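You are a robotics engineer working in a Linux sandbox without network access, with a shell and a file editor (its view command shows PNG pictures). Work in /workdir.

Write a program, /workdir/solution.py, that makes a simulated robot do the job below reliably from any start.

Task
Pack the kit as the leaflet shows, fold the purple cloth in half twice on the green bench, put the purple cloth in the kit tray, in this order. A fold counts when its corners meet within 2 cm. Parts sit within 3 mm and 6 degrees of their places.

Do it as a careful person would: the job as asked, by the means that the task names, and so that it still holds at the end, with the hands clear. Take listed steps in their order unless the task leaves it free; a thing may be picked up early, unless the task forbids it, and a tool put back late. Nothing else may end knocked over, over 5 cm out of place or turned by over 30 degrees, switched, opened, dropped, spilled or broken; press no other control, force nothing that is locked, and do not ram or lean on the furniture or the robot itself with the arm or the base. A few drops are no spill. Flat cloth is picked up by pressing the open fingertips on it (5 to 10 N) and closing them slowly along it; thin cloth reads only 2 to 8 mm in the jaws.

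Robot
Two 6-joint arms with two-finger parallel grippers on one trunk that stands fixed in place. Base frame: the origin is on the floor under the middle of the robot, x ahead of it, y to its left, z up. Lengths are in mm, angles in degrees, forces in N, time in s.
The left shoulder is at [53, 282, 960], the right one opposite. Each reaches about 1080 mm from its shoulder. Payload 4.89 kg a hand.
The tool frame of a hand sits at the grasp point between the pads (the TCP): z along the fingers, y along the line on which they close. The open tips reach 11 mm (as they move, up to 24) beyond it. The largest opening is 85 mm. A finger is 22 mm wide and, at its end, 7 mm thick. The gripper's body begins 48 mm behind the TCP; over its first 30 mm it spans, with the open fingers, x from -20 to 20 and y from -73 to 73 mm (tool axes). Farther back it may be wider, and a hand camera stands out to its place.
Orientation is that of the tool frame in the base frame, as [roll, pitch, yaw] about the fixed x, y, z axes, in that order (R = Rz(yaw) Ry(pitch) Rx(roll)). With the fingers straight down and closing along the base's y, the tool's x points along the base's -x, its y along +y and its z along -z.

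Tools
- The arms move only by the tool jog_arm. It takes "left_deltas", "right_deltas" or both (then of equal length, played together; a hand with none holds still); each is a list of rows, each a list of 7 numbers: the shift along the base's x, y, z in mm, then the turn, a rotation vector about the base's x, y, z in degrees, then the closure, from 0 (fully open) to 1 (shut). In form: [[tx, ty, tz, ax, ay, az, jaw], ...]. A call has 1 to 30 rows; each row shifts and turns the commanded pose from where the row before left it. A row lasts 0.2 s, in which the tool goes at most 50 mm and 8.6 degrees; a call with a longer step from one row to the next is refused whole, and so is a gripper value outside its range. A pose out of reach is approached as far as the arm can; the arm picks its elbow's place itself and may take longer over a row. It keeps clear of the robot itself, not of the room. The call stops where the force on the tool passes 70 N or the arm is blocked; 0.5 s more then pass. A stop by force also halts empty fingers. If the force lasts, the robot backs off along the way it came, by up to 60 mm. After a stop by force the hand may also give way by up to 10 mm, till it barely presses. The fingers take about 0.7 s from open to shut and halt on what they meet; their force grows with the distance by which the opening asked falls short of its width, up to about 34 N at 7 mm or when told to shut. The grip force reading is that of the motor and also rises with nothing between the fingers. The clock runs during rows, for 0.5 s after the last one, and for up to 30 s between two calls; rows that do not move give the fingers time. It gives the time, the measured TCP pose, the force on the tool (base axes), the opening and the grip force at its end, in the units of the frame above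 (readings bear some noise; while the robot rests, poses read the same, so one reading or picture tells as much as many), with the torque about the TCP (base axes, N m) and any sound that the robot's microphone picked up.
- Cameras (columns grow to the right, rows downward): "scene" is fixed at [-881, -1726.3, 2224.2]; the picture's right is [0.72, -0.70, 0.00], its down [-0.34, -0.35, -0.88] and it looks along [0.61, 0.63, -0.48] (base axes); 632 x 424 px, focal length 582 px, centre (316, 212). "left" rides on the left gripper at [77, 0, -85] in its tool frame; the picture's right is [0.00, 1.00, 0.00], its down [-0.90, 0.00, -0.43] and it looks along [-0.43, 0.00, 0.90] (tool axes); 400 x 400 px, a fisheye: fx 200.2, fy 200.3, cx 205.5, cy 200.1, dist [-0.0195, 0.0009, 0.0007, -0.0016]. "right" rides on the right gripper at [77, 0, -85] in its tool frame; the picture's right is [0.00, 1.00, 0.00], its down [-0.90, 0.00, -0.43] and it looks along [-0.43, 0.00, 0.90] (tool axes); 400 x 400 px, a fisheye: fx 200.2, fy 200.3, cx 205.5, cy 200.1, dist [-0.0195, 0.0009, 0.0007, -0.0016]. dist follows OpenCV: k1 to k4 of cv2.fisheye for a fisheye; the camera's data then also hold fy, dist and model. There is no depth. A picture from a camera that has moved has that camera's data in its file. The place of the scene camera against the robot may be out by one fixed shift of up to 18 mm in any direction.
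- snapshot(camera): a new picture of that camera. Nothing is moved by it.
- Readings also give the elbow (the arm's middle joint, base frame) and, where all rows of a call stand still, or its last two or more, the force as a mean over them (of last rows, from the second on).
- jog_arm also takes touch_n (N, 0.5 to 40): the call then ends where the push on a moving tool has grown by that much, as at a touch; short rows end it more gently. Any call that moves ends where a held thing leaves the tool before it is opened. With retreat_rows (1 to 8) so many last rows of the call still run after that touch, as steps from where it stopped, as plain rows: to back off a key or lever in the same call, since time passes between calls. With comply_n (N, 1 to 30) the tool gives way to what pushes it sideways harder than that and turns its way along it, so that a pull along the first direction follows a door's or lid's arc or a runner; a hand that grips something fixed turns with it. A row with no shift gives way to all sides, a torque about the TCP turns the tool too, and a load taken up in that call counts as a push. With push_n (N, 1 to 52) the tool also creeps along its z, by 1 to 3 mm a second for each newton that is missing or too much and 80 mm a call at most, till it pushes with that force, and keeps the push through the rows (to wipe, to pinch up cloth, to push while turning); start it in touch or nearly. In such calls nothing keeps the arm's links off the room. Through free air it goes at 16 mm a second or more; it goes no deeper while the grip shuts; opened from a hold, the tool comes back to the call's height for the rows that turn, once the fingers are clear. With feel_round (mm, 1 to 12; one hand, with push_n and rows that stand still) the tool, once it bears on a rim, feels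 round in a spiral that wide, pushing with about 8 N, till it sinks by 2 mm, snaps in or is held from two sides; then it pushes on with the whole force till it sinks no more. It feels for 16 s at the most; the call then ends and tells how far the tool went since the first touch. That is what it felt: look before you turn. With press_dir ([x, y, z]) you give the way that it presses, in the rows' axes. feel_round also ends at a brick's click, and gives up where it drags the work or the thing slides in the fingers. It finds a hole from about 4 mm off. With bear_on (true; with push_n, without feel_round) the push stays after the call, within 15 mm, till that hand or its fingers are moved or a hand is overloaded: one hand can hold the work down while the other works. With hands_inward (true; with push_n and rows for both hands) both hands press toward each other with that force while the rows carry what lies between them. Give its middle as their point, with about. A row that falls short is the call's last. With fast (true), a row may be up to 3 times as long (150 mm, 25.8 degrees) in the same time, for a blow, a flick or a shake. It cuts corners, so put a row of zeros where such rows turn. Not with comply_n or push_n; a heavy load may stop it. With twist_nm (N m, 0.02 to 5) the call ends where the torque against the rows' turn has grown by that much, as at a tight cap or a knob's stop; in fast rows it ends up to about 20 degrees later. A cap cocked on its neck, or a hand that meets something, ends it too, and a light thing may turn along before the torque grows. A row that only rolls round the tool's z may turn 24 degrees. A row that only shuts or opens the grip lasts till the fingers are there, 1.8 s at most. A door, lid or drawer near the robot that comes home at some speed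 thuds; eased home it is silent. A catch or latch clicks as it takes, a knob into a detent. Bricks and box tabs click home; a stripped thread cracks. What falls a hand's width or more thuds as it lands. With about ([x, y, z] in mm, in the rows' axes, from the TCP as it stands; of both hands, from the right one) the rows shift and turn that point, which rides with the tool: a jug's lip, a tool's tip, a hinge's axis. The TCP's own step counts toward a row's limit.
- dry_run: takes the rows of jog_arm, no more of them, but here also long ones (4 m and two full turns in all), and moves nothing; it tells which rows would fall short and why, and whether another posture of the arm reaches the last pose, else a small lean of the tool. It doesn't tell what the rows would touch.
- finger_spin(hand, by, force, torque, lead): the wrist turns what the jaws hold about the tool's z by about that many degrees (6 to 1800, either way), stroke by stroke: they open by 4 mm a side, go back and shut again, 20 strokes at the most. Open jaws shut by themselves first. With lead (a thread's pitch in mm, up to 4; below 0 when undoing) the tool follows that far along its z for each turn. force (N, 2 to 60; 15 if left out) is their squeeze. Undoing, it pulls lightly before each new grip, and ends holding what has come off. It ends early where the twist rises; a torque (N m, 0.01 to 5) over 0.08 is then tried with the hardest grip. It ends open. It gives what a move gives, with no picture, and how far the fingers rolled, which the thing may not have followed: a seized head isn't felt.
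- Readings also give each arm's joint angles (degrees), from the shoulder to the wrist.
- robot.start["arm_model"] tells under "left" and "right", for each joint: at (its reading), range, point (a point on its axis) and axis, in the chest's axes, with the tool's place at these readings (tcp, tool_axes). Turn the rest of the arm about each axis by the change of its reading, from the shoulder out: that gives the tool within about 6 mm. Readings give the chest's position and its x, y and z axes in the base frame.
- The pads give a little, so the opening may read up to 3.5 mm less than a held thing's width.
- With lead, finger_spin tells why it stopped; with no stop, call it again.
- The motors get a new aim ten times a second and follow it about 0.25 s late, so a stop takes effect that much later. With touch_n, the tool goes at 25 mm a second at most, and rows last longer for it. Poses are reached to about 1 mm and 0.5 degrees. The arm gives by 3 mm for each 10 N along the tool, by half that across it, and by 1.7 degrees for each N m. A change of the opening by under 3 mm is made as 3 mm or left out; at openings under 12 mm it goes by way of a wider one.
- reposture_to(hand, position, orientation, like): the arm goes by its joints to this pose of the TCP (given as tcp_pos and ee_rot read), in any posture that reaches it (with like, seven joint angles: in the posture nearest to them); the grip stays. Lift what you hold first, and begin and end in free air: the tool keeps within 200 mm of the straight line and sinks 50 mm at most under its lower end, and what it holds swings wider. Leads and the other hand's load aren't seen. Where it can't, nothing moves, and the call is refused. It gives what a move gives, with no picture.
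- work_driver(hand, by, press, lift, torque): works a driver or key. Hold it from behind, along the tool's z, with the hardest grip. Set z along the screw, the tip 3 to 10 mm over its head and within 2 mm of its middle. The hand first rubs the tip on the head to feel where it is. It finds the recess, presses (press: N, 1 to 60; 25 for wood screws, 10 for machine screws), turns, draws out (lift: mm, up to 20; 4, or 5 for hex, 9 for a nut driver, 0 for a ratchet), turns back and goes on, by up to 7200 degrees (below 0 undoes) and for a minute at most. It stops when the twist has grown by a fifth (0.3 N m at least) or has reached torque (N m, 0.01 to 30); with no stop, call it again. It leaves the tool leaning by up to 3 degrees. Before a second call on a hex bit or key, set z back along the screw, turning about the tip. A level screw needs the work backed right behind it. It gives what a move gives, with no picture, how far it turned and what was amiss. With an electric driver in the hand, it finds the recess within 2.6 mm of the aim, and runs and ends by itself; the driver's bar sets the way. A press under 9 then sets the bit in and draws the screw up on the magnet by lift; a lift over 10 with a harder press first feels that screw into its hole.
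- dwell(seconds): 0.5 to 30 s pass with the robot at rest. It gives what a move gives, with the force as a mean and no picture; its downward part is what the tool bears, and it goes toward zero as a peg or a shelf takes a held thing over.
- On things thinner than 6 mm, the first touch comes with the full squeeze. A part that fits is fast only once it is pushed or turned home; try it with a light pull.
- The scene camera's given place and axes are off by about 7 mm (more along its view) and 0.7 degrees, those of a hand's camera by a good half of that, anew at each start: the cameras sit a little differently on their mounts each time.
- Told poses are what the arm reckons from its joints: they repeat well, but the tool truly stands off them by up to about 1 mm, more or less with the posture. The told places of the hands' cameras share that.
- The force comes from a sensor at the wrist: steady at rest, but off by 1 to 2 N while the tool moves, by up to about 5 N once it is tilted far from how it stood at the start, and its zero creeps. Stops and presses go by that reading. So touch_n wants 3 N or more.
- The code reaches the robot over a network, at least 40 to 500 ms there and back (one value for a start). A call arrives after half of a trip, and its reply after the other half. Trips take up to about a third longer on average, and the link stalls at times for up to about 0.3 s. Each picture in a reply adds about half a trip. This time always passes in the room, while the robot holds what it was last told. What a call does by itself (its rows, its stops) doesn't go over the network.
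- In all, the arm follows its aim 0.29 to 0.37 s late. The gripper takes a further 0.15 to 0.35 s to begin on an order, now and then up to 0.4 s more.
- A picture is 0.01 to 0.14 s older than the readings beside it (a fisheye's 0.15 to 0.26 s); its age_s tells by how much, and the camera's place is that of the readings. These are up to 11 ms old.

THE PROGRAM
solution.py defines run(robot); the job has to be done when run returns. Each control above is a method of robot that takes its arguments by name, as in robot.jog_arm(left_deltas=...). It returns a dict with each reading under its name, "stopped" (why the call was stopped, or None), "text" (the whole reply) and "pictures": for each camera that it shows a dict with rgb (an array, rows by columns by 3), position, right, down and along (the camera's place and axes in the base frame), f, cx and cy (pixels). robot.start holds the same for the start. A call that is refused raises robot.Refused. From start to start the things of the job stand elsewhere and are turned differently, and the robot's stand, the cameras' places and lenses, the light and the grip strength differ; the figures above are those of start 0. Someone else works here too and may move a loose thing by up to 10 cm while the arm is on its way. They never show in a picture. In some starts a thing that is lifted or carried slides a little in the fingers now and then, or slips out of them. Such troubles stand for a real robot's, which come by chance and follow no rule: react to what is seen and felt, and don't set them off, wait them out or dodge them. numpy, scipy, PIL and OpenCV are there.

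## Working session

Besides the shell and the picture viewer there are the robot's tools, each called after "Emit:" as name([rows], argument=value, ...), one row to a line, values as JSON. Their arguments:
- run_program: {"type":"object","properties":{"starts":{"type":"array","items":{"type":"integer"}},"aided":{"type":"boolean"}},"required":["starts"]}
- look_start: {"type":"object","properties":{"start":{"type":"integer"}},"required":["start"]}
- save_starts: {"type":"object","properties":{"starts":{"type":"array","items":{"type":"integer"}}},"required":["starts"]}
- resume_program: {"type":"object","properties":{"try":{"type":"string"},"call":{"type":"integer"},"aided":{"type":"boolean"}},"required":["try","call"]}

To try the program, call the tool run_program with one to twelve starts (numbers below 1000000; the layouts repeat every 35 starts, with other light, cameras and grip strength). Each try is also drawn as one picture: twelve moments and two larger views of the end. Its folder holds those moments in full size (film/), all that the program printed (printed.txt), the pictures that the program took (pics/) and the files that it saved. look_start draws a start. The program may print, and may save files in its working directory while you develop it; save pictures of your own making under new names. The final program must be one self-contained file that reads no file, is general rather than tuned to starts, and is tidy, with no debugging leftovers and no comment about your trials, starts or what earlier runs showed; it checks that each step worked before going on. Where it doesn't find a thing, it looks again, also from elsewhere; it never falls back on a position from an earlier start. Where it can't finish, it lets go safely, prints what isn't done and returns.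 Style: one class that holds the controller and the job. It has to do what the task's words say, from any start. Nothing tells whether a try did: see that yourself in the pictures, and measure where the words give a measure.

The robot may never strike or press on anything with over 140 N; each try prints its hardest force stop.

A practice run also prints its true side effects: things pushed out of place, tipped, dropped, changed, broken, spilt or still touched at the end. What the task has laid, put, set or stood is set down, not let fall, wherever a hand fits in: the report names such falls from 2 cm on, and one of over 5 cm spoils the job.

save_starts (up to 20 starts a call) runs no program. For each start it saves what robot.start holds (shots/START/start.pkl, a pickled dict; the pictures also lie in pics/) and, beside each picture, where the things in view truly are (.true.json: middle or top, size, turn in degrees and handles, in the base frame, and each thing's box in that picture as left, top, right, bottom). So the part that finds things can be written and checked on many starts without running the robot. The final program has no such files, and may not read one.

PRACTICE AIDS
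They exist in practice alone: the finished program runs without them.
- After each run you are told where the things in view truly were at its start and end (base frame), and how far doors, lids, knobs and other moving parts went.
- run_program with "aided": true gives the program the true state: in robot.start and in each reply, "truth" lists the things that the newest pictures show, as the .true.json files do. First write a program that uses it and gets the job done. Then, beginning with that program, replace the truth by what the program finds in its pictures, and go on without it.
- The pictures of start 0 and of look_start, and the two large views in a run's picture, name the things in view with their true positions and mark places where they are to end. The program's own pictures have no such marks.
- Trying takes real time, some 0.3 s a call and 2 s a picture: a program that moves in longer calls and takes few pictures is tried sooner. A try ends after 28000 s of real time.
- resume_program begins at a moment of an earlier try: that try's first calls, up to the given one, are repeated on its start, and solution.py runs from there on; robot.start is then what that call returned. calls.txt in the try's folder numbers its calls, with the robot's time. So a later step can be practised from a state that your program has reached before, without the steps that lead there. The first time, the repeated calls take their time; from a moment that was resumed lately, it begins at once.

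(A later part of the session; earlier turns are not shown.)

```bash
cd /workdir; python tools/lg.py fold 072; python tools/lg.py carry 072 | sed 's/| edg.*| f3/| f3/'
```

```text
072_86 {} half 1 1 f1 1 -6 | 2 -8 | flap err -0 | took -22 21 -14 | up -5 12 30 ferr 4 3 | laid 13 21 22 fmov 2 2 | f2 14 39 -11 | top-bot -4 4 03 4 -1 -1 12 9 2 -1 = 12
072_88 {} half -2 -0 f1 2 -7 | 4 -9 | flap err 1 | took -21 19 -14 | up -4 11 28 ferr 4 2 | laid 12 20 20 fmov 0 0 | f2 18 32 -11 | top-bot 2 -3 03 -2 1 1 12 9 3 -1 = 10
072_91 {} half -1 1 f1 2 -7 | 2 -9 | flap err 0 | took -20 18 -13 | up -4 10 27 ferr 3 3 | laid 12 18 19 fmov 0 0 | f2 16 32 -10 | top-bot -1 -2 03 -5 2 0 12 9 1 -1 = 9
072_92 {} half 1 1 f1 2 -6 | 4 -8 | flap err 0 | took -22 21 -14 | up -4 12 31 ferr 5 3 | laid 14 21 22 fmov 0 0 | f2 18 32 -11 | top-bot 2 1 03 0 1 1 12 9 3 -1 = 10
072_93 {} half -1 1 f1 2 -4 | 4 -7 | flap err 0 | took -22 19 -16 | up -4 10 31 ferr 4 2 | laid 15 18 21 fmov 0 -1 | f2 16 33 -10 | top-bot 0 -0 03 2 -1 -1 12 8 2 -1 = 8
072_94 {} half -2 1 f1 6 -8 | -3 -10 | flap err 0 | took -22 20 -13 | up -5 12 29 ferr 3 1 | laid 13 20 21 fmov 0 0 | f2 20 32 -11 | top-bot 2 -2 03 -8 6 1 12 9 -2 0 = 12
072_95 {} half -2 -0 f1 0 -4 | 4 -5 | flap err -1 | took -22 21 -13 | up -4 13 30 ferr 1 1 | laid 14 21 21 fmov 0 0 | f2 18 35 -11 | top-bot 0 -1 03 3 0 0 12 7 2 -1 = 7
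072_96 {} half -1 -1 f1 2 -6 | 2 -8 | flap err 0 | took -23 21 -16 | up -4 12 33 ferr 3 1 | laid 16 21 23 fmov 2 0 | f2 18 36 -12 | top-bot 0 2 03 1 1 0 12 10 0 0 = 10
072_97 {} half -1 1 f1 3 -5 | 5 -9 | flap err -1 | took -20 17 -22 | up 0 6 34 ferr 4 3 | laid 22 18 19 fmov 0 0 | f2 22 41 -11 | top-bot 6 3 03 1 3 1 12 10 5 -1 = 13
072_98 {} half -1 2 f1 2 -6 | 3 -7 | flap err 0 | took -21 19 -15 | up -4 10 29 ferr 4 4 | laid 13 18 20 fmov 0 1 | f2 20 35 -12 | top-bot 4 -3 03 -1 2 1 12 7 2 -1 = 9
072_99 {} half -1 0 f1 3 -5 | 3 -7 | flap err -0 | took -21 20 -14 | up -4 12 29 ferr 3 2 | laid 13 20 21 fmov 0 -0 | f2 20 37 -13 | top-bot 4 -1 03 -3 1 1 12 8 3 -1 = 9
072_86 {} f2 12 D[1 4 -4 -1] T[1 -6 -1 5] z[1 0 1 2] |
072_88 {} f2 10 D[-1 4 -4 0] T[-1 0 4 -3] z[2 0 1 1] | f3 11 D[-3 6 -4 1] T[4 -2 2 -4] z[2 0 1 3] | len 82 top 28 uv -87 -66 54 71
072_91 {} f2 9 D[-2 5 -2 -0] T[2 -2 3 -3] z[3 0 1 3] | f3 17 D[-6 7 -3 2] T[8 -3 1 -5] z[3 0 1 3] | len 81 top 28 uv -67 -65 59 65
072_92 {} f2 10 D[2 3 -6 1] T[0 -1 2 -1] z[2 0 1 1] | f3 11 D[-1 5 -5 1] T[5 -2 1 -4] z[2 0 1 2] | len 82 top 26 uv -92 -69 61 74
072_93 {} f2 8 D[0 4 -3 -1] T[-1 -2 2 1] z[2 0 1 3] | f3 15 D[-2 7 -1 -5] T[3 -6 1 2] z[3 0 1 2] | len 79 top 25 uv -97 -68 52 72
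072_94 {} f2 12 D[-1 3 -3 1] T[4 -2 5 -6] z[2 0 0 1] | f3 21 D[-4 6 -2 0] T[12 -6 3 -8] z[2 0 0 2] | len 82 top 28 uv -68 -62 71 72
072_95 {} f2 7 D[1 4 -3 -1] T[-1 -1 2 1] z[2 0 1 2] | f3 9 D[-1 5 -2 -2] T[2 -2 2 -2] z[3 0 1 3] | len 81 top 25 uv -86 -63 60 74
072_96 {} f2 10 D[2 3 -5 0] T[1 -4 3 1] z[1 0 0 1] | f3 13 D[3 4 -5 -3] T[1 -7 2 4] z[2 1 0 1] | len 79 top 24 uv -103 -66 47 70
072_97 {} f2 13 D[4 2 -8 1] T[0 -1 3 -2] z[2 0 1 1] | f3 16 D[4 7 -8 -3] T[4 -5 -1 2] z[0 1 1 1] | len 72 top 30 uv -87 -62 58 68
072_98 {} f2 9 D[1 3 -4 0] T[-1 1 4 -4] z[2 0 1 1] | f3 9 D[-3 4 -3 2] T[3 0 3 -5] z[3 0 1 2] | len 82 top 24 uv -90 -70 56 70
072_99 {} f2 9 D[0 3 -5 2] T[0 0 3 -3] z[1 0 1 0] | f3 10 D[-1 4 -5 3] T[5 -1 2 -5] z[2 0 1 2] | len 81 top 24 uv -82 -66 64 70
```

```bash
cd /workdir && ls && wc -l src/*.py && cat clean.sh build.sh
```

```text
__pycache__
build.sh
clean.sh
dev
keep
mk.sh
pics
runs
shots
solution.py
src
start0
tmp
tools
   79 src/dbg.py
  144 src/p0_head.py
   92 src/p1_move.py
  159 src/p2_see.py
  114 src/p3_plan.py
  266 src/p4_survey.py
  199 src/p5_kit.py
  109 src/p6_cloth_see.py
  373 src/p7_cloth.py
   28 src/p9_run.py
   71 src/x1.py
   21 src/x2.py
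   14 src/x3.py
 1669 total
#!/bin/bash
cd /workdir; cat src/p[0-9]*.py | grep -v -E '^\s*self\.(note|probe)\(|^\s*self\.dbg = ' > solution.py; python -m py_compile solution.py && wc -l solution.py; grep -n -E 'self\.v\[|dbg|probe|note\(' solution.py
#!/bin/bash
cd /workdir; cat src/p[0-9]*.py > solution.py; for f in "$@"; do cat $f >> solution.py; done; python -m py_compile solution.py && wc -l solution.py
```

```bash
cd /workdir && cat src/p0_head.py src/p1_move.py src/p2_see.py
```

```text
"""Packs the sewing kit as its leaflet shows, folds the cloth twice and lays it in the tray."""
import re
from dataclasses import dataclass
from itertools import combinations, product

import cv2
import numpy as np
from scipy import ndimage
from scipy.optimize import least_squares, linear_sum_assignment
from scipy.spatial.transform import Rotation

HANDS = ("left", "right")
UP = np.array([0.0, 0.0, 1.0])
SIDE = {"left": 1, "right": -1}
ROLL = {"left": 0, "right": 180}            # the right hand works with its camera on top
CAMERA = np.array([77.0, 0.0, -85.0])       # a hand's camera in its tool frame
FINGER_TIP = 24.0                           # how far shut fingers reach beyond the TCP

# Sizes of the things, in mm. In the tray's frame u runs along the rack, to the right as the
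# leaflet draws it, and v from the cloth's compartment toward the rack.
BENCH = 740.0
EDGE_BAND = 10.5        # the bare wood in front of the bench's green top
TRAY_HALF = np.array([112.0, 145.0])
TRAY_RIM, RACK_TOP, PEG_TOP, TRAY_FLOOR = BENCH + 38, BENCH + 24, BENCH + 58, BENCH + 5
HOLE_RADIUS = 11.75
SLOTS_U = 42.0 * np.arange(-2, 3)
COMPARTMENT_V, COMPARTMENT_HALF, DIVIDER_V = -59.0, np.array([106.0, 80.0]), 24.0
KINDS = {               # bite: how far below its top a part is held
    "spool": dict(radius=17.0, height=52.0, row_v=111.5, bite=8.0, seat=RACK_TOP),
    "tube": dict(radius=12.0, height=56.0, row_v=50.0, bite=5.0, seat=TRAY_FLOOR),
}
LEAFLET_LEAN = 28.0
CARRY = BENCH + 86      # the level of a carried part's foot: over everything on the bench
PAD_SPOTS = ((0, 7), (0, 13), (4, 17))      # where on a pad to take a part: across it, along it
JAW_PLAY = 3.0          # between each open finger and a part
LYING_WAY = 230.0       # where the top of a lying part points for the right hand to stand it up most easily
LYING_MATCH = 0.15      # the least match that counts as a lying part

CLOTH = 262.0           # a side of the open cloth
CLOTH_TOP = BENCH + 1
OVERHANG = 65.0         # how far the once folded cloth hangs over the bench's edge to be taken
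CORNER_OUT = 28.0       # how far the twice folded cloth's loose corners stick out there, and which way
CORNER_WAY = 150.0
DOWNWARD = [0, 0, -1]


class Failure(Exception):
    """A step could not be done."""


@dataclass
class View:
    """A hand camera's picture, with the place and the axes (as rows) that it was taken from."""
    rgb: np.ndarray
    origin: np.ndarray
    axes: np.ndarray
    lens: dict


@dataclass(eq=False)
class Part:
    """A spool or a tube: where it stands, on which level, and the slot that it belongs in."""
    kind: str
    colour: np.ndarray
    xy: np.ndarray
    foot: float = BENCH
    slot: int = -1
    seated: bool = False

    @property
    def radius(self):
        return KINDS[self.kind]["radius"]

    @property
    def height(self):
        return KINDS[self.kind]["height"]

    @property
    def top(self):
        return self.foot + self.height

    @property
    def opening(self):
        return 2 * (self.radius + JAW_PLAY)


def unit(v):
    return np.asarray(v, float) / np.linalg.norm(v)


def at(xy, z):
    """Points of the plan, raised to the height z."""
    xy = np.asarray(xy, float)[..., :2]
    return np.concatenate([xy, np.broadcast_to(z, xy.shape[:-1])[..., None]], -1)


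def heading(degrees):
    a = np.radians(degrees)
    return np.stack([np.cos(a), np.sin(a)], -1)


def bearing(v):
    return float(np.degrees(np.arctan2(v[1], v[0])))


def turn(axis, degrees):
    return Rotation.from_rotvec(np.asarray(axis, float) * degrees, degrees=True).as_matrix()


def attitude(toward, lean, roll=0):
    """Tool axes for fingers that lean toward a bearing.

    With no roll they close across that bearing, and the camera is below the leaning hand.
    """
    return turn(UP, toward) @ turn([0, -1, 0], lean) @ turn(UP, roll) @ np.diag([-1.0, 1.0, -1.0])


def plan_grid(middle, half):
    """A square of points around a middle, a millimetre apart."""
    span = np.arange(-half, half + 1.0)
    return np.stack(np.meshgrid(span, span, indexing="ij"), -1) + middle[:2]


def disc(radius):
    return cv2.getStructuringElement(cv2.MORPH_ELLIPSE, (2 * radius + 1, 2 * radius + 1))


def chroma(rgb):
    """Red and blue against green, as log ratios: the colour apart from the light's strength."""
    log = np.log(np.maximum(rgb, 0) + 10.0)
    return log[..., [0, 2]] - log[..., 1:2]


def warmth(rgb):
    return chroma(rgb) @ np.float32([1, -1])


def yellowness(rgb):
    return np.maximum(np.minimum(rgb[..., 0], rgb[..., 1]) - rgb[..., 2], 0)


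PARKED = {"left": ([600, 520, 1030], attitude(0, 0)), "right": ([640, -330, 1000], attitude(50, 20, 180))}


class KitPacker:
    """The controller of the two arms and the job that they do."""

    def __init__(self, robot):
        self.robot = robot
        self.reading = robot.start
        self.gap = {hand: 85.0 for hand in HANDS}
        self.mount = {hand: np.zeros(6) for hand in HANDS}
        self.busy = "right"
        self.parts, self.bench_spots = [], []
        self.view = self.tray_middle = self.tray_axes = self.leaflet_foot = self.edge = self.square = None

    # ------------------------------------------------------------------ moving

    def pose(self, hand):
        axes = Rotation.from_euler("xyz", self.reading[hand + "_ee_rot"], degrees=True).as_matrix()
        return np.array(self.reading[hand + "_tcp_pos"], float), axes

    def play(self, *legs, step=45.0, twist=8.0, **options):
        """Moves through the legs and tells whether the hands got to the end of them.

        A leg maps hands to (position, axes, gap), where None keeps what is; under "rows" it may
        name the least number of rows that it lasts.
        """
        hands = [hand for hand in HANDS if any(hand in leg for leg in legs)]
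        now = {hand: (*self.pose(hand), self.gap[hand]) for hand in hands}
        rows, owners = {hand: [] for hand in hands}, []
        for number, leg in enumerate(legs):
            count, changes = leg.get("rows", 1), {}
            for hand in hands:
                old = now[hand]
                new = now[hand] = [o if n is None else n for o, n in zip(old, leg.get(hand, old))]
                shift = np.asarray(new[0], float) - old[0]
                swing = Rotation.from_matrix(new[1] @ old[1].T).as_rotvec(degrees=True)
                count = int(np.ceil(max(count, np.linalg.norm(shift) / step, np.linalg.norm(swing) / twist)))
                changes[hand] = np.r_[shift, swing], old[2], new[2]
            owners += [number] * count
            for hand, (change, old_gap, new_gap) in changes.items():
                for gap in np.linspace(old_gap, new_gap, count + 1)[1:]:
                    rows[hand].append([*(change / count).tolist(), float(np.clip(1 - gap / 85, 0, 1))])
        for first in range(0, len(owners), 30):
            deltas = {hand + "_deltas": rows[hand][first:first + 30] for hand in hands}
            self.reading = self.robot.jog_arm(**deltas, **options)
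            stop = self.reading["stopped"] or ""
            row = re.search(r"row (\d+)", stop)
            last = min(first + (int(row[1]) if row else 30), len(owners)) - 1
            for hand in hands:
                self.gap[hand] = 85 * (1 - rows[hand][last][6])
            if "left the tool" in stop:         # also told when fingers only leave the cloth that they touched
                rest = legs[owners[last]:]
                return self.play({**dict.fromkeys(hands, (None, None, None)), **rest[0]}, *rest[1:],
                                 step=step, twist=twist, **options)
            if stop or any("out of reach" in key for key in self.reading):
                return False
        return True

    def go(self, hand, position=None, axes=None, gap=None, rows=1, **options):
        return self.play({hand: (position, axes, gap), "rows": rows}, **options)

    def settle(self, hand, position, axes):
        """Takes out what is left of a move's error."""
        for _ in range(3):
            here, turned = self.pose(hand)
            if (np.linalg.norm(here - position) < 0.3
                    and Rotation.from_matrix(turned @ axes.T).magnitude() < np.radians(0.2)):
                break
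            self.go(hand, position, axes, rows=2)

    def look(self, hand):
        self.reading = self.robot.dwell(seconds=0.5)        # a picture lags, so come to rest first
        self.view = self.as_view(hand, self.robot.snapshot(camera=hand)["pictures"][hand])
        return self.view

    def look_from(self, hand, place, axes):
        """Brings the hand's camera to a place, or as near to it as the arm gets, and looks."""
        self.go(hand, np.asarray(place, float) - axes @ CAMERA, axes)
        return self.look(hand)

    @staticmethod
    def in_reach(hand, position, axes):
        """Whether the arm gets to the pose without being stretched out or wound up at the wrist."""
        side = SIDE[hand]
        wrist = position - 241.8 * axes[:, 2] - [60, 420 * side, 960]
        across = np.hypot(*wrist[:2])
        if across < 250:
            return False
        forward = at(heading(bearing(wrist) + side * np.degrees(np.arcsin(133.7 / across))), 0)
        link = unit(np.cross(axes[:, 2], np.cross(UP, forward)))
        forearm = wrist - 100 * link
        roll = np.degrees(np.arctan2(axes[:, 1] @ link, -axes[:, 0] @ link))
        return bool(np.hypot(forearm @ forward, forearm[2]) < 803 and -120 < roll < 170)

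    # ------------------------------------------------------------------ seeing

    def as_view(self, hand, picture):
        """The picture with the camera's place corrected by the mount's measured error."""
        axes = np.array([picture[k] for k in ("right", "down", "along")], float)
        origin, axes = self.remount(np.array(picture["position"], float), axes, self.mount[hand])
        return View(np.asarray(picture["rgb"], np.float32), origin, axes, picture)

    @staticmethod
    def remount(origin, axes, error):
        return origin + error[:3] @ axes, turn(error[3:], 1) @ axes

    @staticmethod
    def sample(view, points):
        """The colours in which a two-dimensional array of points in the room appears."""
        q = (points - view.origin) @ view.axes.T
        off_axis = np.hypot(q[..., 0], q[..., 1]) + 1e-9
        angle = np.arctan2(off_axis, q[..., 2])
        lens = view.lens
        spread = angle * np.polyval([*lens["dist"][::-1], 1.0], angle ** 2) / off_axis
        cols = (lens["cx"] + lens["f"] * spread * q[..., 0]).astype(np.float32)
        rows = (lens["cy"] + lens["fy"] * spread * q[..., 1]).astype(np.float32)
        return cv2.remap(view.rgb, cols, rows, cv2.INTER_CUBIC)

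    def plan_view(self, view, z, middle, half):
        """The picture laid out on the level z, and the x and y of each of its pixels."""
        grid = plan_grid(middle, half)
        return self.sample(view, at(grid, z)), grid

    @staticmethod
    def ring_mean(image, inner, outer):
        span = np.arange(-int(outer) - 1, int(outer) + 2)
        r = np.hypot(span[:, None], span)
        kernel = np.clip(np.minimum(r - inner, outer - r) + 0.5, 0, 1).astype(np.float32)
        return cv2.filter2D(image, -1, kernel / kernel.sum())

    @staticmethod
    def peaks(score, least, grid, most=14):
        found = np.argwhere((score == ndimage.maximum_filter(score, 21)) & (score > least))
        found = found[np.argsort(-score[tuple(found.T)])][:most]
        return [grid[tuple(k)] for k in found]

    def ring_colour(self, view, xy, z, radii):
        points = xy + np.asarray(radii, float)[:, None, None] * heading(np.arange(0, 360, 15))
        return np.median(self.sample(view, at(points, z)).reshape(-1, 3), 0)

    def fit_circle(self, view, kind, xy, z):
        """The middle of a hole or of a part's top near xy, from its edges; None if there is none."""
        xy = np.array(xy[:2], float)
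        start = xy.copy()
        offsets = np.arange(-6, 6.01, 0.25)
        edges = {"hole": [(HOLE_RADIUS, 1)], "tube": [(11.8, 1)], "spool": [(8.9, -1), (14.0, 1)]}[kind]
        faint = {"hole": 0.1, "tube": 2.0, "spool": 0.4}[kind]
        for window in (4.0, 2.5, 1.5, 1.2):
            spokes = heading(np.arange(0, 360, 7.5))
            if kind == "tube":      # toward the camera the cap's side hides the edge of its top
                away = (xy - view.origin[:2]) / (view.origin[2] - z)
                spokes = spokes[spokes @ away > -0.03]
                own = self.ring_colour(view, xy, z, [2, 4, 6])
            misses, strengths = [], []
            for radius, sign in edges:
                rgb = self.sample(view, at(xy + spokes[:, None] * (radius + offsets)[:, None], z))
                if kind == "tube":
                    level = np.linalg.norm(rgb - own, axis=-1)
                    level += 60 * np.linalg.norm(chroma(rgb) - chroma(own), axis=-1)
                else:
                    level = yellowness(rgb) if kind == "spool" else np.sqrt(np.maximum(rgb.sum(-1), 1))
                slope = np.maximum(sign * ndimage.gaussian_filter1d(level, 1.5, order=1), 0)
                weight = (slope * np.exp(-0.5 * (offsets / window) ** 2)) ** 4 + 1e-12
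                misses.append(weight @ offsets / weight.sum(1))
                strengths.append(weight.max(1) ** 0.25)
            misses, strengths = np.concatenate(misses), np.concatenate(strengths)
            terms = np.c_[np.tile(spokes, (len(edges), 1)), np.repeat(np.eye(len(edges)), len(spokes), 0)]
            clear = np.minimum(strengths / min(np.median(strengths), 3 * faint), 1)
            weight = clear
            for _ in range(6):
                normal = terms.T @ (terms * weight[:, None]) + np.diag([0.1, 0.1] + [4.0] * len(edges))
                fit = np.linalg.solve(normal, terms.T @ (weight * misses))
                left = misses - terms @ fit
                weight = clear / (1 + (left / 0.4) ** 2)
            xy += fit[:2]
        on_circle = np.mean((np.abs(left) < 0.7) & (clear > 0.3))
        self.dbg = (on_circle, fit[2:], np.median(strengths))
        if (on_circle < 0.65 or np.abs(fit[2:]).max() > 1.3 or np.median(strengths) < faint
                or np.linalg.norm(xy - start) > 9):
            return None
        return xy

    def find_holes(self, view, middle, half):
        image, grid = self.plan_view(view, RACK_TOP, middle, half)
        light = np.log(np.maximum(image.mean(-1), 0) + 10)
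        around = self.ring_mean(light, 13.5, 16.5)
        uneven = np.sqrt(np.maximum(self.ring_mean(light ** 2, 13.5, 16.5) - around ** 2, 0))
        score = around - self.ring_mean(light, -1, 10) - 1.5 * uneven
        fits = [self.fit_circle(view, "hole", xy, RACK_TOP) for xy in self.peaks(score, 0.25, grid)]
        return [xy for xy in fits if xy is not None]

    def find_tops(self, view, kind, foot, middle, half):
        """The parts of one kind that stand upright on the level foot, as (xy, colour)."""
        z = foot + KINDS[kind]["height"]
        image, grid = self.plan_view(view, z, middle, half)
        if kind == "spool":
            span = np.arange(-16, 17)
            r = np.hypot(span[:, None], span)
            rings = np.exp(-0.5 * ((r - 7.3) / 1.8) ** 2) + 0.7 * np.exp(-0.5 * ((r - 15.2) / 1.5) ** 2)
            rings = np.where(r < 16.5, rings - rings[r < 16.5].mean(), 0).astype(np.float32)
            yellow = yellowness(image)
            spread = self.ring_mean(yellow ** 2, -1, 16.5) - self.ring_mean(yellow, -1, 16.5) ** 2
            score = cv2.filter2D(yellow, -1, rings / np.sqrt((rings ** 2).sum() * (r < 16.5).sum()))
            guesses = self.peaks(score / np.sqrt(np.maximum(spread, 0) + 9), 0.35, grid)
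        else:
            tint = chroma(image)
            inside = self.ring_mean(tint, -1, 9.5)
            uneven = np.sqrt(np.maximum(self.ring_mean(tint ** 2, -1, 9.5) - inside ** 2, 0).sum(-1))
            contrast = np.linalg.norm(inside - self.ring_mean(tint, 13, 17), axis=-1)
            guesses = self.peaks(contrast - 1.5 * uneven, 0.12, grid, 24)
        tops = []
        for guess in guesses:
            xy = self.fit_circle(view, kind, guess, z)
            if xy is None or any(np.linalg.norm(xy - other) < 15 for other, _ in tops):
                continue
            colour = self.top_colour(view, kind, xy, z)
            if colour is not None:
                tops.append((xy, colour))
        return tops

    def top_colour(self, view, kind, xy, z):
        """The tint of a part's top and, for a spool, its lightness against its own yellow ring."""
        if kind == "tube":
            rgb = self.ring_colour(view, xy, z, [2, 5, 8])
            return np.r_[chroma(rgb), 0.0] if np.linalg.norm(chroma(rgb)) > 0.45 else None
        rgb = self.ring_colour(view, xy, z, [11, 12])
        ring = self.ring_colour(view, xy, z, [7, 8])
        return np.r_[chroma(rgb), np.log((rgb.mean() + 10) / (ring.mean() + 10))]

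    def find_lying(self, view, part, foot, half):
        """The best match to a part on its side below the camera: how good it is, the part's middle
        and the bearing of its top end, which on a tube has the stronger colour."""
        margin, own = 70, part.colour[:2]
        image, grid = self.plan_view(view, foot + part.radius, view.origin, half + margin)
        tint = cv2.blur(chroma(image), (5, 5))
        strength = np.clip((tint @ own + 0.1) / (own @ own + 0.1), 0.3, 1.3)        # shade and gloss pale a colour
        stray = np.linalg.norm(tint - strength[..., None] * own, axis=-1)
        tops = 2 * np.argwhere(((stray < 0.3) & (strength > 0.5))[margin:-margin:2, margin:-margin:2]) + margin
        alongs = np.r_[np.linspace(0, 12 - part.height, 4), 12 - part.height, 0]
        inner = np.array([(along, side * (part.radius - 5)) for along in alongs for side in (-1, 1)])
        outer = inner + np.array([(0, -8), (0, 8)] * 4 + [(-10, 0)] * 2 + [(10, 0)] * 2)
        best = (-np.inf, None, None)
        for way in range(0, 360, 4) if len(tops) else ():
            axes = heading(np.array([way, way + 90]))
            inside, outside = (tuple(np.rint(tops[:, None] + spots @ axes).astype(int).T) for spots in (inner, outer))
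            cap, body = strength[inside][:2].mean(0), strength[inside][2:8]
            edges = np.sqrt(np.minimum(np.linalg.norm(tint[inside] - tint[outside], axis=-1), 0.5)).mean(0) ** 2
            match = (edges - 0.6 * stray[inside].mean(0) - 0.4 * body.std(0)
                     + 0.3 * np.minimum(cap - body.mean(0), 0.3) * (part.kind == "tube"))
            if match.max() > best[0]:
                best = (match.max(), grid[tuple(tops[match.argmax()])] - (part.height / 2 - 6) * axes[0], way)
        return best
```

```bash
cd /workdir && cat src/p3_plan.py src/p4_survey.py
```

```text
    # ------------------------------------------------------------------ planning grasps

    def on_tray(self, u, v):
        return self.tray_middle + np.stack(np.broadcast_arrays(u, v), -1) @ self.tray_axes

    def slot_place(self, kind, slot):
        return self.on_tray(SLOTS_U[slot], KINDS[kind]["row_v"])

    def level_at(self, xy):
        """The level on which a thing would stand at these points: the bench, the tray's floor or its rack."""
        uv = (xy - self.tray_middle) @ self.tray_axes.T
        in_hole = np.hypot(np.abs(uv[..., :1] - SLOTS_U).min(-1), uv[..., 1] - KINDS["tube"]["row_v"]) < 5
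        sunk = in_hole | (uv[..., 1] < DIVIDER_V)
        return np.select([(np.abs(uv) > TRAY_HALF).any(-1), sunk], [BENCH, TRAY_FLOOR], RACK_TOP)

    @staticmethod
    def hand_shape(gap):
        """Points on the outside of a hand, in its tool frame."""
        half = gap / 2
        blocks = [  # half width, inner and outer side, from and to along the fingers
            (11, half, half + 7, -15, 22), (14, half + 5, half + 22, -30, -18), (18, half, half + 30, -48, -32),
            (20, 0, max(half + 30, 62), -78, -48), (42, 0, 45, -160, -80), (60, 0, 60, -290, -170)]
        points = [[x, side * y, z] for width, inner, outer, back, front in blocks for side in (-1, 1)
                  for x in (-width, 0, width) for y in (inner, outer) for z in np.linspace(back, front, 5)]
        return np.array(points + [CAMERA + 22 * side * d for d in np.eye(3) for side in (-1, 1)])

    def clearance(self, part, xy, points):
        """The room between points of a hand and everything but the part, which is to stand at xy."""
        posts = [(*other.xy, other.radius, other.top) for other in self.parts
                 if part is None or (other.kind, other.slot) != (part.kind, part.slot)]
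        posts += [(*peg, 5, PEG_TOP) for peg in self.slot_place("spool", np.arange(5))
                  if np.linalg.norm(peg - xy) > 10]
        posts = np.array(posts)[:, None]
        low = points[points[:, 2] < CARRY + 10]
        by_posts = np.maximum(np.linalg.norm(low[:, :2] - posts[..., :2], axis=-1) - posts[..., 2],
                              low[:, 2] - posts[..., 3])
        uv = (low[:, :2] - self.tray_middle) @ self.tray_axes.T
        outside = (np.abs(uv) - TRAY_HALF).max(1)
        inside = np.minimum(-outside - 6, np.abs(uv[:, 1] - DIVIDER_V) - 3)
        by_walls = np.maximum(np.maximum(outside, inside), low[:, 2] - TRAY_RIM)
        leaflet = self.leaflet_foot - 8 + (points[:, 2] - BENCH) * np.tan(np.radians(LEAFLET_LEAN))
        return float(min(by_posts.min(initial=99), by_walls.min(initial=99), (leaflet - points[:, 0]).min()))

    def best_approach(self, hand, part, xy, top, lean, grip):
        """The most room that a hand can have with the part's top at a place, and its axes for that."""
        flipped = hand == "right"
        shape = self.hand_shape(part.opening)
        best = (-np.inf, None)
        for toward in range(10, 131, 5) if flipped else range(-120, 31, 5):
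            axes = attitude(toward, lean, ROLL[hand])
            tcp = at(xy, top) - axes @ grip
            if self.in_reach(hand, tcp, axes) and self.in_reach(hand, tcp + 80 * UP, axes):
                room = self.clearance(part, xy, tcp + shape @ axes.T)
                room = min(room, 6) + 0.05 * min(room, 20) - 0.004 * abs(abs(toward) - 65)
                if room > best[0]:
                    best = (room, axes)
        return best

    def plan_transfer(self, hand, part, xy, foot):
        """How to take the part and stand it at xy: the tool's axes at either end, which have one
        lean so that the part stays upright, and the place of the part's top in the tool frame."""
        best = (1.0, None)
        flipped = hand == "right"
        for lean in range(15, 51, 5) if flipped else (5, 15, 25):
            up = attitude(0, lean, ROLL[hand])[2]
            for rank, (across, along) in enumerate(PAD_SPOTS):
                grip = np.array([across if flipped else -across, 0, along]) + KINDS[part.kind]["bite"] * up
                room_to, put = self.best_approach(hand, part, xy, foot + part.height, lean, grip)
                if room_to > best[0]:
                    room_from, take = self.best_approach(hand, part, part.xy, part.top, lean, grip)
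                    worth = min(room_from, room_to) - 0.03 * abs(lean - 35) - 0.7 * rank
                    if worth > best[0]:
                        best = (worth, (take, put, grip))
                        self.dbg = min(room_from, room_to), rank
        return best[1]

    def plan_righting(self, part, way):
        """How the right hand takes a part that lies with its top toward a bearing, by its sides or by its
        ends, and sets it down on a free spot: upright, or else lying so that it can be stood up from there.

        Gives the hand's poses at both ends, its opening, the spot and whether the part will stand; or None.
        """
        axis, middle = at(heading(way), 0), at(part.xy, part.foot + part.radius)
        body = np.array([end * part.height / 2 * axis + side * part.radius * np.cross(UP, axis)
                         for end, side in product((-1, 0, 1), (-1, 1))])

        def room(tcp, axes, opening, *load):
            if not (self.in_reach("right", tcp, axes) and self.in_reach("right", tcp + 110 * UP, axes)):
                return -np.inf
            points = np.vstack([tcp + self.hand_shape(opening) @ axes.T, *load])
            floor = (points[:, 2] - self.level_at(points[:, :2])).min()
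            return min(self.clearance(part, np.zeros(2), points), 5 * floor + 5, 8)

        takes = []
        for by_sides, lean, roll, shift, play in product((True, False), (0, 20, -20, 32, -32, 45, 55), (0, 180),
                                                         (6, -6, 14), (10, 6)):
            toward, opening = (way + 180, 2 * part.radius + play) if by_sides else (way + 90, part.height + play)
            axes = attitude(toward, lean, roll)
            tcp = self.lowest_tip_at(at(part.xy + shift * heading(toward), part.foot + 2), axes)[0]
            takes.append((room(tcp, axes, opening) + 0.6 * (play - 10), tcp, axes, opening, by_sides and lean > 30))
        takes.sort(key=lambda take: -take[0])
        spots = sorted(self.bench_spots + [self.on_tray(0, COMPARTMENT_V)], key=lambda spot: -self.clearance(
            part, spot, at([spot, spot + 60 * heading(LYING_WAY)], BENCH)))
        upended = turn(np.cross(axis, UP), 90)
        for upright, least in ((True, 4), (False, 4), (True, 0), (False, -5)):
            swings = [turn(UP, yaw) @ upended for yaw in range(0, 360, 20)] if upright else [turn(UP, LYING_WAY - way)]
            for (room_from, tcp, axes, opening, can_upend), swing, spot in product(takes, swings, spots):
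                if room_from > least and (can_upend or not upright):
                    there = at(spot, self.level_at(spot) + (part.height / 2 if upright else part.radius))
                    put = there + swing @ (tcp - middle), swing @ axes
                    if room(*put, opening, there + UP + 1.2 * body @ swing.T * [1, 1, 0.8]) > 4:
                        return (tcp, axes), put, opening, spot, upright
        return None

    # ------------------------------------------------------------------ the tray, the parts, the leaflet

    def find_row(self, view):
        """The rack's five holes, or the tubes in them, in a row; None if not all of them show."""
        middle = view.origin[:2] + view.axes[2, :2] * 100
        points = self.find_holes(view, middle, 340)
        if any(part.seated and part.kind == "tube" for part in self.parts):
            points += [xy for xy, _ in self.find_tops(view, "tube", TRAY_FLOOR, middle, 340)]
        for first, last in combinations(points, 2):
            if abs(np.linalg.norm(last - first) / np.ptp(SLOTS_U) - 1) < 0.1:
                row = np.linspace(first, last, 5)
                misses = np.linalg.norm(row[:, None] - np.array(points), axis=-1)
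                if misses.min(1).max() < 4:
                    return np.array(points)[misses.argmin(1)]
        return None

    def compartment_side(self, view, row):
        """The side of the row on which the tray goes on for the longer way: 1 left, -1 right, 0 unclear."""
        along = unit(row[-1] - row[0])
        across = np.array([-along[1], along[0]])
        wood = np.median(warmth(self.sample(view, at((row[1:] + row[:-1])[None] / 2, RACK_TOP))))

        def wooden(us, side):
            spots = row[2] + np.array(us)[:, None, None] * along + side * np.arange(115, 180, 8)[:, None] * across
            return np.mean(warmth(self.sample(view, at(spots, TRAY_RIM))) > wood - 0.35)

        left, right = (wooden((-90, -45, 0, 45, 90), side) - wooden((-130, 130), side) for side in (1, -1))
        return np.sign(left - right) if max(left, right) > 0.7 and abs(left - right) > 0.25 else 0

    def set_tray(self, middle, yaw):
        self.tray_middle, self.tray_axes = np.asarray(middle), heading(np.array([yaw, yaw + 90]))

    def find_tray(self, hand):
        """Looks over the bench till the rack shows; gives the view and the row of holes in it."""
        axes = attitude(50, 25, 180) if hand == "right" else attitude(-10, 10)
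        places = [(790, 40, 1040), (700, 120, 1040), (830, 150, 1040), (720, -80, 1040), (850, -40, 1000)]
        if self.tray_middle is not None:
            places.insert(0, (*self.tray_middle - [10, 30 if hand == "right" else -30], 1020))
        for place in places:
            view = self.look_from(hand, place, axes)
            row = self.find_row(view)
            side = 0 if row is None else self.compartment_side(view, row)
            if side:
                row = row[::-1] if side > 0 else row
                yaw = bearing(row[-1] - row[0])
                self.set_tray(row.mean(0) - KINDS["tube"]["row_v"] * heading(yaw + 90), yaw)
                return view, row
        raise Failure("the kit tray is not to be seen")

    def calibrate(self, hand):
        """Finds how the hand's camera sits on its mount, from views of the rack from several sides."""
        if hand == "right":
            sides = [((-10, -40, 950), attitude(100, 30, 180)), ((-20, -30, 950), attitude(45, 42, 180)),
                     ((-60, 30, 990), attitude(60, 10, 180))]
        else:
            sides = [((-10, 110, 970), attitude(-90, 10)), ((-110, 40, 960), attitude(-10, 10)),
                     ((-70, -40, 1000), attitude(35, 0))]
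        sights = [self.find_tray(hand)]
        for offset, axes in sides * 2:
            view = self.look_from(hand, at(self.slot_place("tube", 2), 0) + offset, axes)
            row = self.find_row(view)
            if row is not None and (row[-1] - row[0]) @ self.tray_axes[0] < 0:
                row = row[::-1]
            if row is not None and np.linalg.norm(row[2] - sights[0][1][2]) < 14:
                sights.append((view, row))
            else:
                again = self.find_tray(hand)
                if np.linalg.norm(again[1][2] - sights[0][1][2]) > 4:       # the tray has been moved
                    sights = [again]
            if len(sights) == 4:
                break
        rays = [(at(row, self.row_levels()) - view.origin) @ view.axes.T for view, row in sights]

        def misfit(x):
            self.set_tray(x[6:8], x[8])
            misses = [x[:6] / [4, 4, 7, 0.4, 0.4, 0.4]]
            for (view, _), ray in zip(sights, rays):
                origin, axes = self.remount(view.origin, view.axes, x[:6])
                ray = ray @ axes
                seen = origin[:2] + ray[:, :2] * ((self.row_levels() - origin[2]) / ray[:, 2])[:, None]
                off = seen - self.slot_place("tube", np.arange(5))
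                misses += [off.mean(0) / 0.4, (off - off.mean(0)).ravel() / 0.25]
            return np.concatenate(misses)

        start = np.r_[np.zeros(6), self.tray_middle, bearing(self.tray_axes[0])]
        found = least_squares(misfit, start, loss="soft_l1").x
        self.set_tray(found[6:8], found[8])
        self.mount[hand] = self.mount[hand] + found[:6]

    def row_levels(self):
        """The level of what shows in each slot of the tubes' row: the hole's rim or a tube's top."""
        levels = np.full(5, RACK_TOP)
        for part in self.parts:
            if part.seated and part.kind == "tube":
                levels[part.slot] = part.top
        return levels

    def track_tray(self, view, near):
        """Corrects the tray's place from the holes and parts that show around a point of it."""
        marks = [("hole", self.slot_place("tube", slot), RACK_TOP, 1.0)
                 for slot in np.flatnonzero(self.row_levels() == RACK_TOP)]
        marks += [(part.kind, self.slot_place(part.kind, part.slot), part.top, 0.1)
                  for part in self.parts if part.seated]
        pairs = [(xy, self.fit_circle(view, kind, xy, z), trust / (1 + (np.linalg.norm(xy - near) / 80) ** 2))
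                 for kind, xy, z, trust in marks]
        pairs = [pair for pair in pairs if pair[1] is not None]
        if len(pairs) < 2:
            return False
        expected, seen, weight = (np.array(column) for column in zip(*pairs))
        was, now = np.average(expected, 0, weight), np.average(seen, 0, weight)
        a, b = expected - was, seen - now
        angle = np.arctan2(weight @ (a[:, 0] * b[:, 1] - a[:, 1] * b[:, 0]), weight @ (a * b).sum(1) + 600)
        spin = turn(UP, np.degrees(angle))[:2, :2]
        if np.average(np.linalg.norm(a @ spin.T - b, axis=1), weights=weight) > 1.5:
            return False
        self.set_tray(now + spin @ (self.tray_middle - was), bearing(self.tray_axes[0]) + np.degrees(angle))
        for part in self.parts:
            if part.seated:
                part.xy = self.slot_place(part.kind, part.slot)
        return True

    def standing_parts(self, view, foot):
        """The parts that stand upright on a level, well inside the view."""
        middle = view.origin[:2] + view.axes[2, :2] * 60
        found = [Part(kind, colour, xy, foot) for kind in KINDS
                 for xy, colour in self.find_tops(view, kind, foot, middle, 1.15 * (view.origin[2] - foot))]

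        def is_side_of(part, other):
            body = (view.origin[:2] - other.xy) * other.height / (view.origin[2] - foot)
            share = np.clip((part.xy - other.xy) @ body / (body @ body + 1e-6), 0, 1)
            return (part.kind == "tube" and (share > 0 or other.kind == "spool")
                    and np.linalg.norm(other.xy + share * body - part.xy) < other.radius + 3)

        return [part for part in found if self.level_at(part.xy) == foot
                and np.linalg.norm(part.xy - view.origin[:2]) < 1.1 * (view.origin[2] - part.top)
                and not any(other is not part and is_side_of(part, other) for other in found)]

    def survey(self, *levels):
        """Looks over the bench's right end and the tray from one place after another.

        After each look it yields the view and the standing parts that two views so far agree on.
        """
        once, twice = [], []
        for place, toward in (((760, -190, 1060), 25), ((790, -290, 1010), 80), ((720, -90, 1010), 40),
                              ((870, -190, 1010), 35), ((660, -260, 1010), 25), ((780, -420, 1010), 60),
                              ((840, -300, 990), 25), ((840, -90, 990), 60), ((680, -150, 990), 90),
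                              (at(self.tray_middle - [40, 0], 1010), 50), (at(self.tray_middle + [20, -60], 1010), 40)):
            view = self.look_from("right", place, attitude(toward, 25, 180))
            seen = [part for foot in levels for part in self.standing_parts(view, foot)]
            for part in seen:
                if any(self.alike(part, other) and np.linalg.norm(part.xy - other.xy) < 6 for other in once):
                    twice = [other for other in twice if not self.alike(part, other)
                             and np.linalg.norm(part.xy - other.xy) > 20] + [part]
            once += seen
            yield view, twice

    def find_parts(self):
        """Finds the five spools and the five tubes; gives the views that it took."""
        views = []
        for view, parts in self.survey(BENCH):
            views.append(view)
            if all(sum(part.kind == kind for part in parts) == 5 for kind in KINDS):
                self.parts, self.bench_spots = parts, [part.xy for part in parts]
                return views
        raise Failure("five spools and five tubes are not to be seen")

    def look_down_at(self, xy):
        place = min(xy[0], self.leaflet_foot - 50), xy[1], BENCH + 220
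        return self.look_from("right", place, attitude(50, 25, 180))

    def find_again(self, part):
        """Looks for a part that is not where it was, and notes where the other loose ones are now.

        A part that has fallen over is stood up again.
        """
        views, found = [], False
        for view, parts in self.survey(BENCH, TRAY_FLOOR, RACK_TOP):
            views.append(view)
            for seen in parts:
                known = min((other for other in self.parts if other.kind == seen.kind),
                            key=lambda other: self.colour_gap(seen, other))
                if not known.seated:
                    known.xy, known.foot = seen.xy, seen.foot
                    found |= known is part
            if found:       # seen at a slant, a lying tube's cap can pass for a standing one's
                views.append(self.look_down_at(part.xy))
                if self.spot_part(self.view, part, 6) is not None:
                    return
                break
        matches = sorted((self.find_lying(view, part, TRAY_FLOOR, 170) for view in views), key=lambda m: -m[0])
        if not (any(match > LYING_MATCH and self.stand_up(part, xy) for match, xy, _ in matches[:5]) or found):
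            raise Failure(f"a {part.kind} is lost")

    @staticmethod
    def colour_gap(part, other):
        return np.linalg.norm((part.colour - other.colour) * [1, 0.6, 0.8])

    def alike(self, part, other):
        return part.kind == other.kind and self.colour_gap(part, other) < 0.33

    def find_drawing(self, view):
        """The leaflet's drawing of the kit from above: its place, and its colours by kind and slot."""
        lean = np.radians(LEAFLET_LEAN)
        right, up = np.array([0.0, -1.0, 0.0]), np.array([np.sin(lean), 0.0, np.cos(lean)])
        corner = np.array([(self.leaflet_foot or 980) - 40 * np.tan(lean), view.origin[1] + 330, BENCH - 40])

        def in_room(pixels):
            return corner + pixels[..., :1] * right + pixels[..., 1:] * up

        page = self.sample(view, in_room(np.stack(np.meshgrid(np.arange(660.0), np.arange(380.0)), -1)))
        warm = cv2.GaussianBlur(warmth(page), (0, 0), 1)
        light = page.min(-1)
        brown = (warm - np.median(warm[light >= np.percentile(light, 85)]) > 0.24) & (page.max(-1) > 35)
        brown = cv2.morphologyEx(brown.astype(np.uint8), cv2.MORPH_OPEN, np.ones((3, 3)))
        for outline in cv2.findContours(brown, cv2.RETR_EXTERNAL, cv2.CHAIN_APPROX_SIMPLE)[0]:
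            hull = cv2.convexHull(outline)
            middle, size, angle = cv2.minAreaRect(hull)
            if not (50 < min(size) < 130 and abs(max(size) / min(size) - 1.3) < 0.2
                    and cv2.contourArea(hull) > 0.88 * size[0] * size[1]):
                continue
            box = cv2.boxPoints((middle, size, angle))
            box = hull[np.linalg.norm(hull[:, 0] - box[:, None], axis=-1).argmin(1), 0].astype(np.float32)
            for start in range(4):
                corners = np.roll(box, start, 0)
                if np.linalg.norm(corners[1] - corners[0]) > np.linalg.norm(corners[2] - corners[1]):
                    continue
                to_page = cv2.getPerspectiveTransform(
                    np.float32(TRAY_HALF * [[-1, -1], [1, -1], [1, 1], [-1, 1]]), corners)

                def dots(v, radius, warp=to_page):
                    spots = np.c_[SLOTS_U, np.full(5, v)][:, None] + radius * heading(np.arange(0, 360, 20))
                    return np.median(self.sample(view, in_room(cv2.perspectiveTransform(spots, warp))), 1)

                rack, tubes = dots(79, 4), dots(KINDS["tube"]["row_v"], 3)
                spools = dots(KINDS["spool"]["row_v"], 10)
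                if (np.ptp(chroma(rack), axis=0).max() < 0.2
                        and np.linalg.norm(chroma(tubes) - chroma(rack), axis=1).min() > 0.2):
                    ray = in_room(np.array(middle)) - view.origin
                    place = view.origin + ray * (BENCH + 56 - view.origin[2]) / ray[2]
                    return place, {"tube": np.c_[chroma(tubes), np.zeros(5)],
                                   "spool": np.c_[chroma(spools), np.log(spools.mean(1) / rack.mean(1))]}
        return None

    def read_leaflet(self, views):
        """Gives each part its slot, by the colours in the leaflet's drawing of the kit from above."""
        sights = [sight for sight in map(self.find_drawing, views) if sight]
        place = sights[0][0] if sights else np.array([1000.0, -170.0, BENCH + 56])
        for offset in ((-125, -20, 170), (-130, -70, 170), (-130, 40, 180), (-190, -130, 230), (-190, 110, 230)):
            sight = self.find_drawing(self.look_from("right", place + offset, attitude(25, 55, 180)))
            if sight is None:
                continue
            self.leaflet_foot = sight[0][0] - 56 * np.tan(np.radians(LEAFLET_LEAN))
            agreement = []
            for kind, drawn in sight[1].items():
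                parts = [part for part in self.parts if part.kind == kind]
                drawn, real = (c - c.mean(0) for c in (drawn, np.array([part.colour for part in parts])))
                likeness = real @ drawn.T / np.linalg.norm(real) / np.linalg.norm(drawn)
                rows, slots = linear_sum_assignment(likeness, maximize=True)
                agreement.append(likeness[rows, slots].sum())
                for part, slot in zip(parts, slots):
                    part.slot = int(slot)
            self.dbg = agreement
            if min(agreement) > 0.85:
                return
        raise Failure("the leaflet cannot be read")
```

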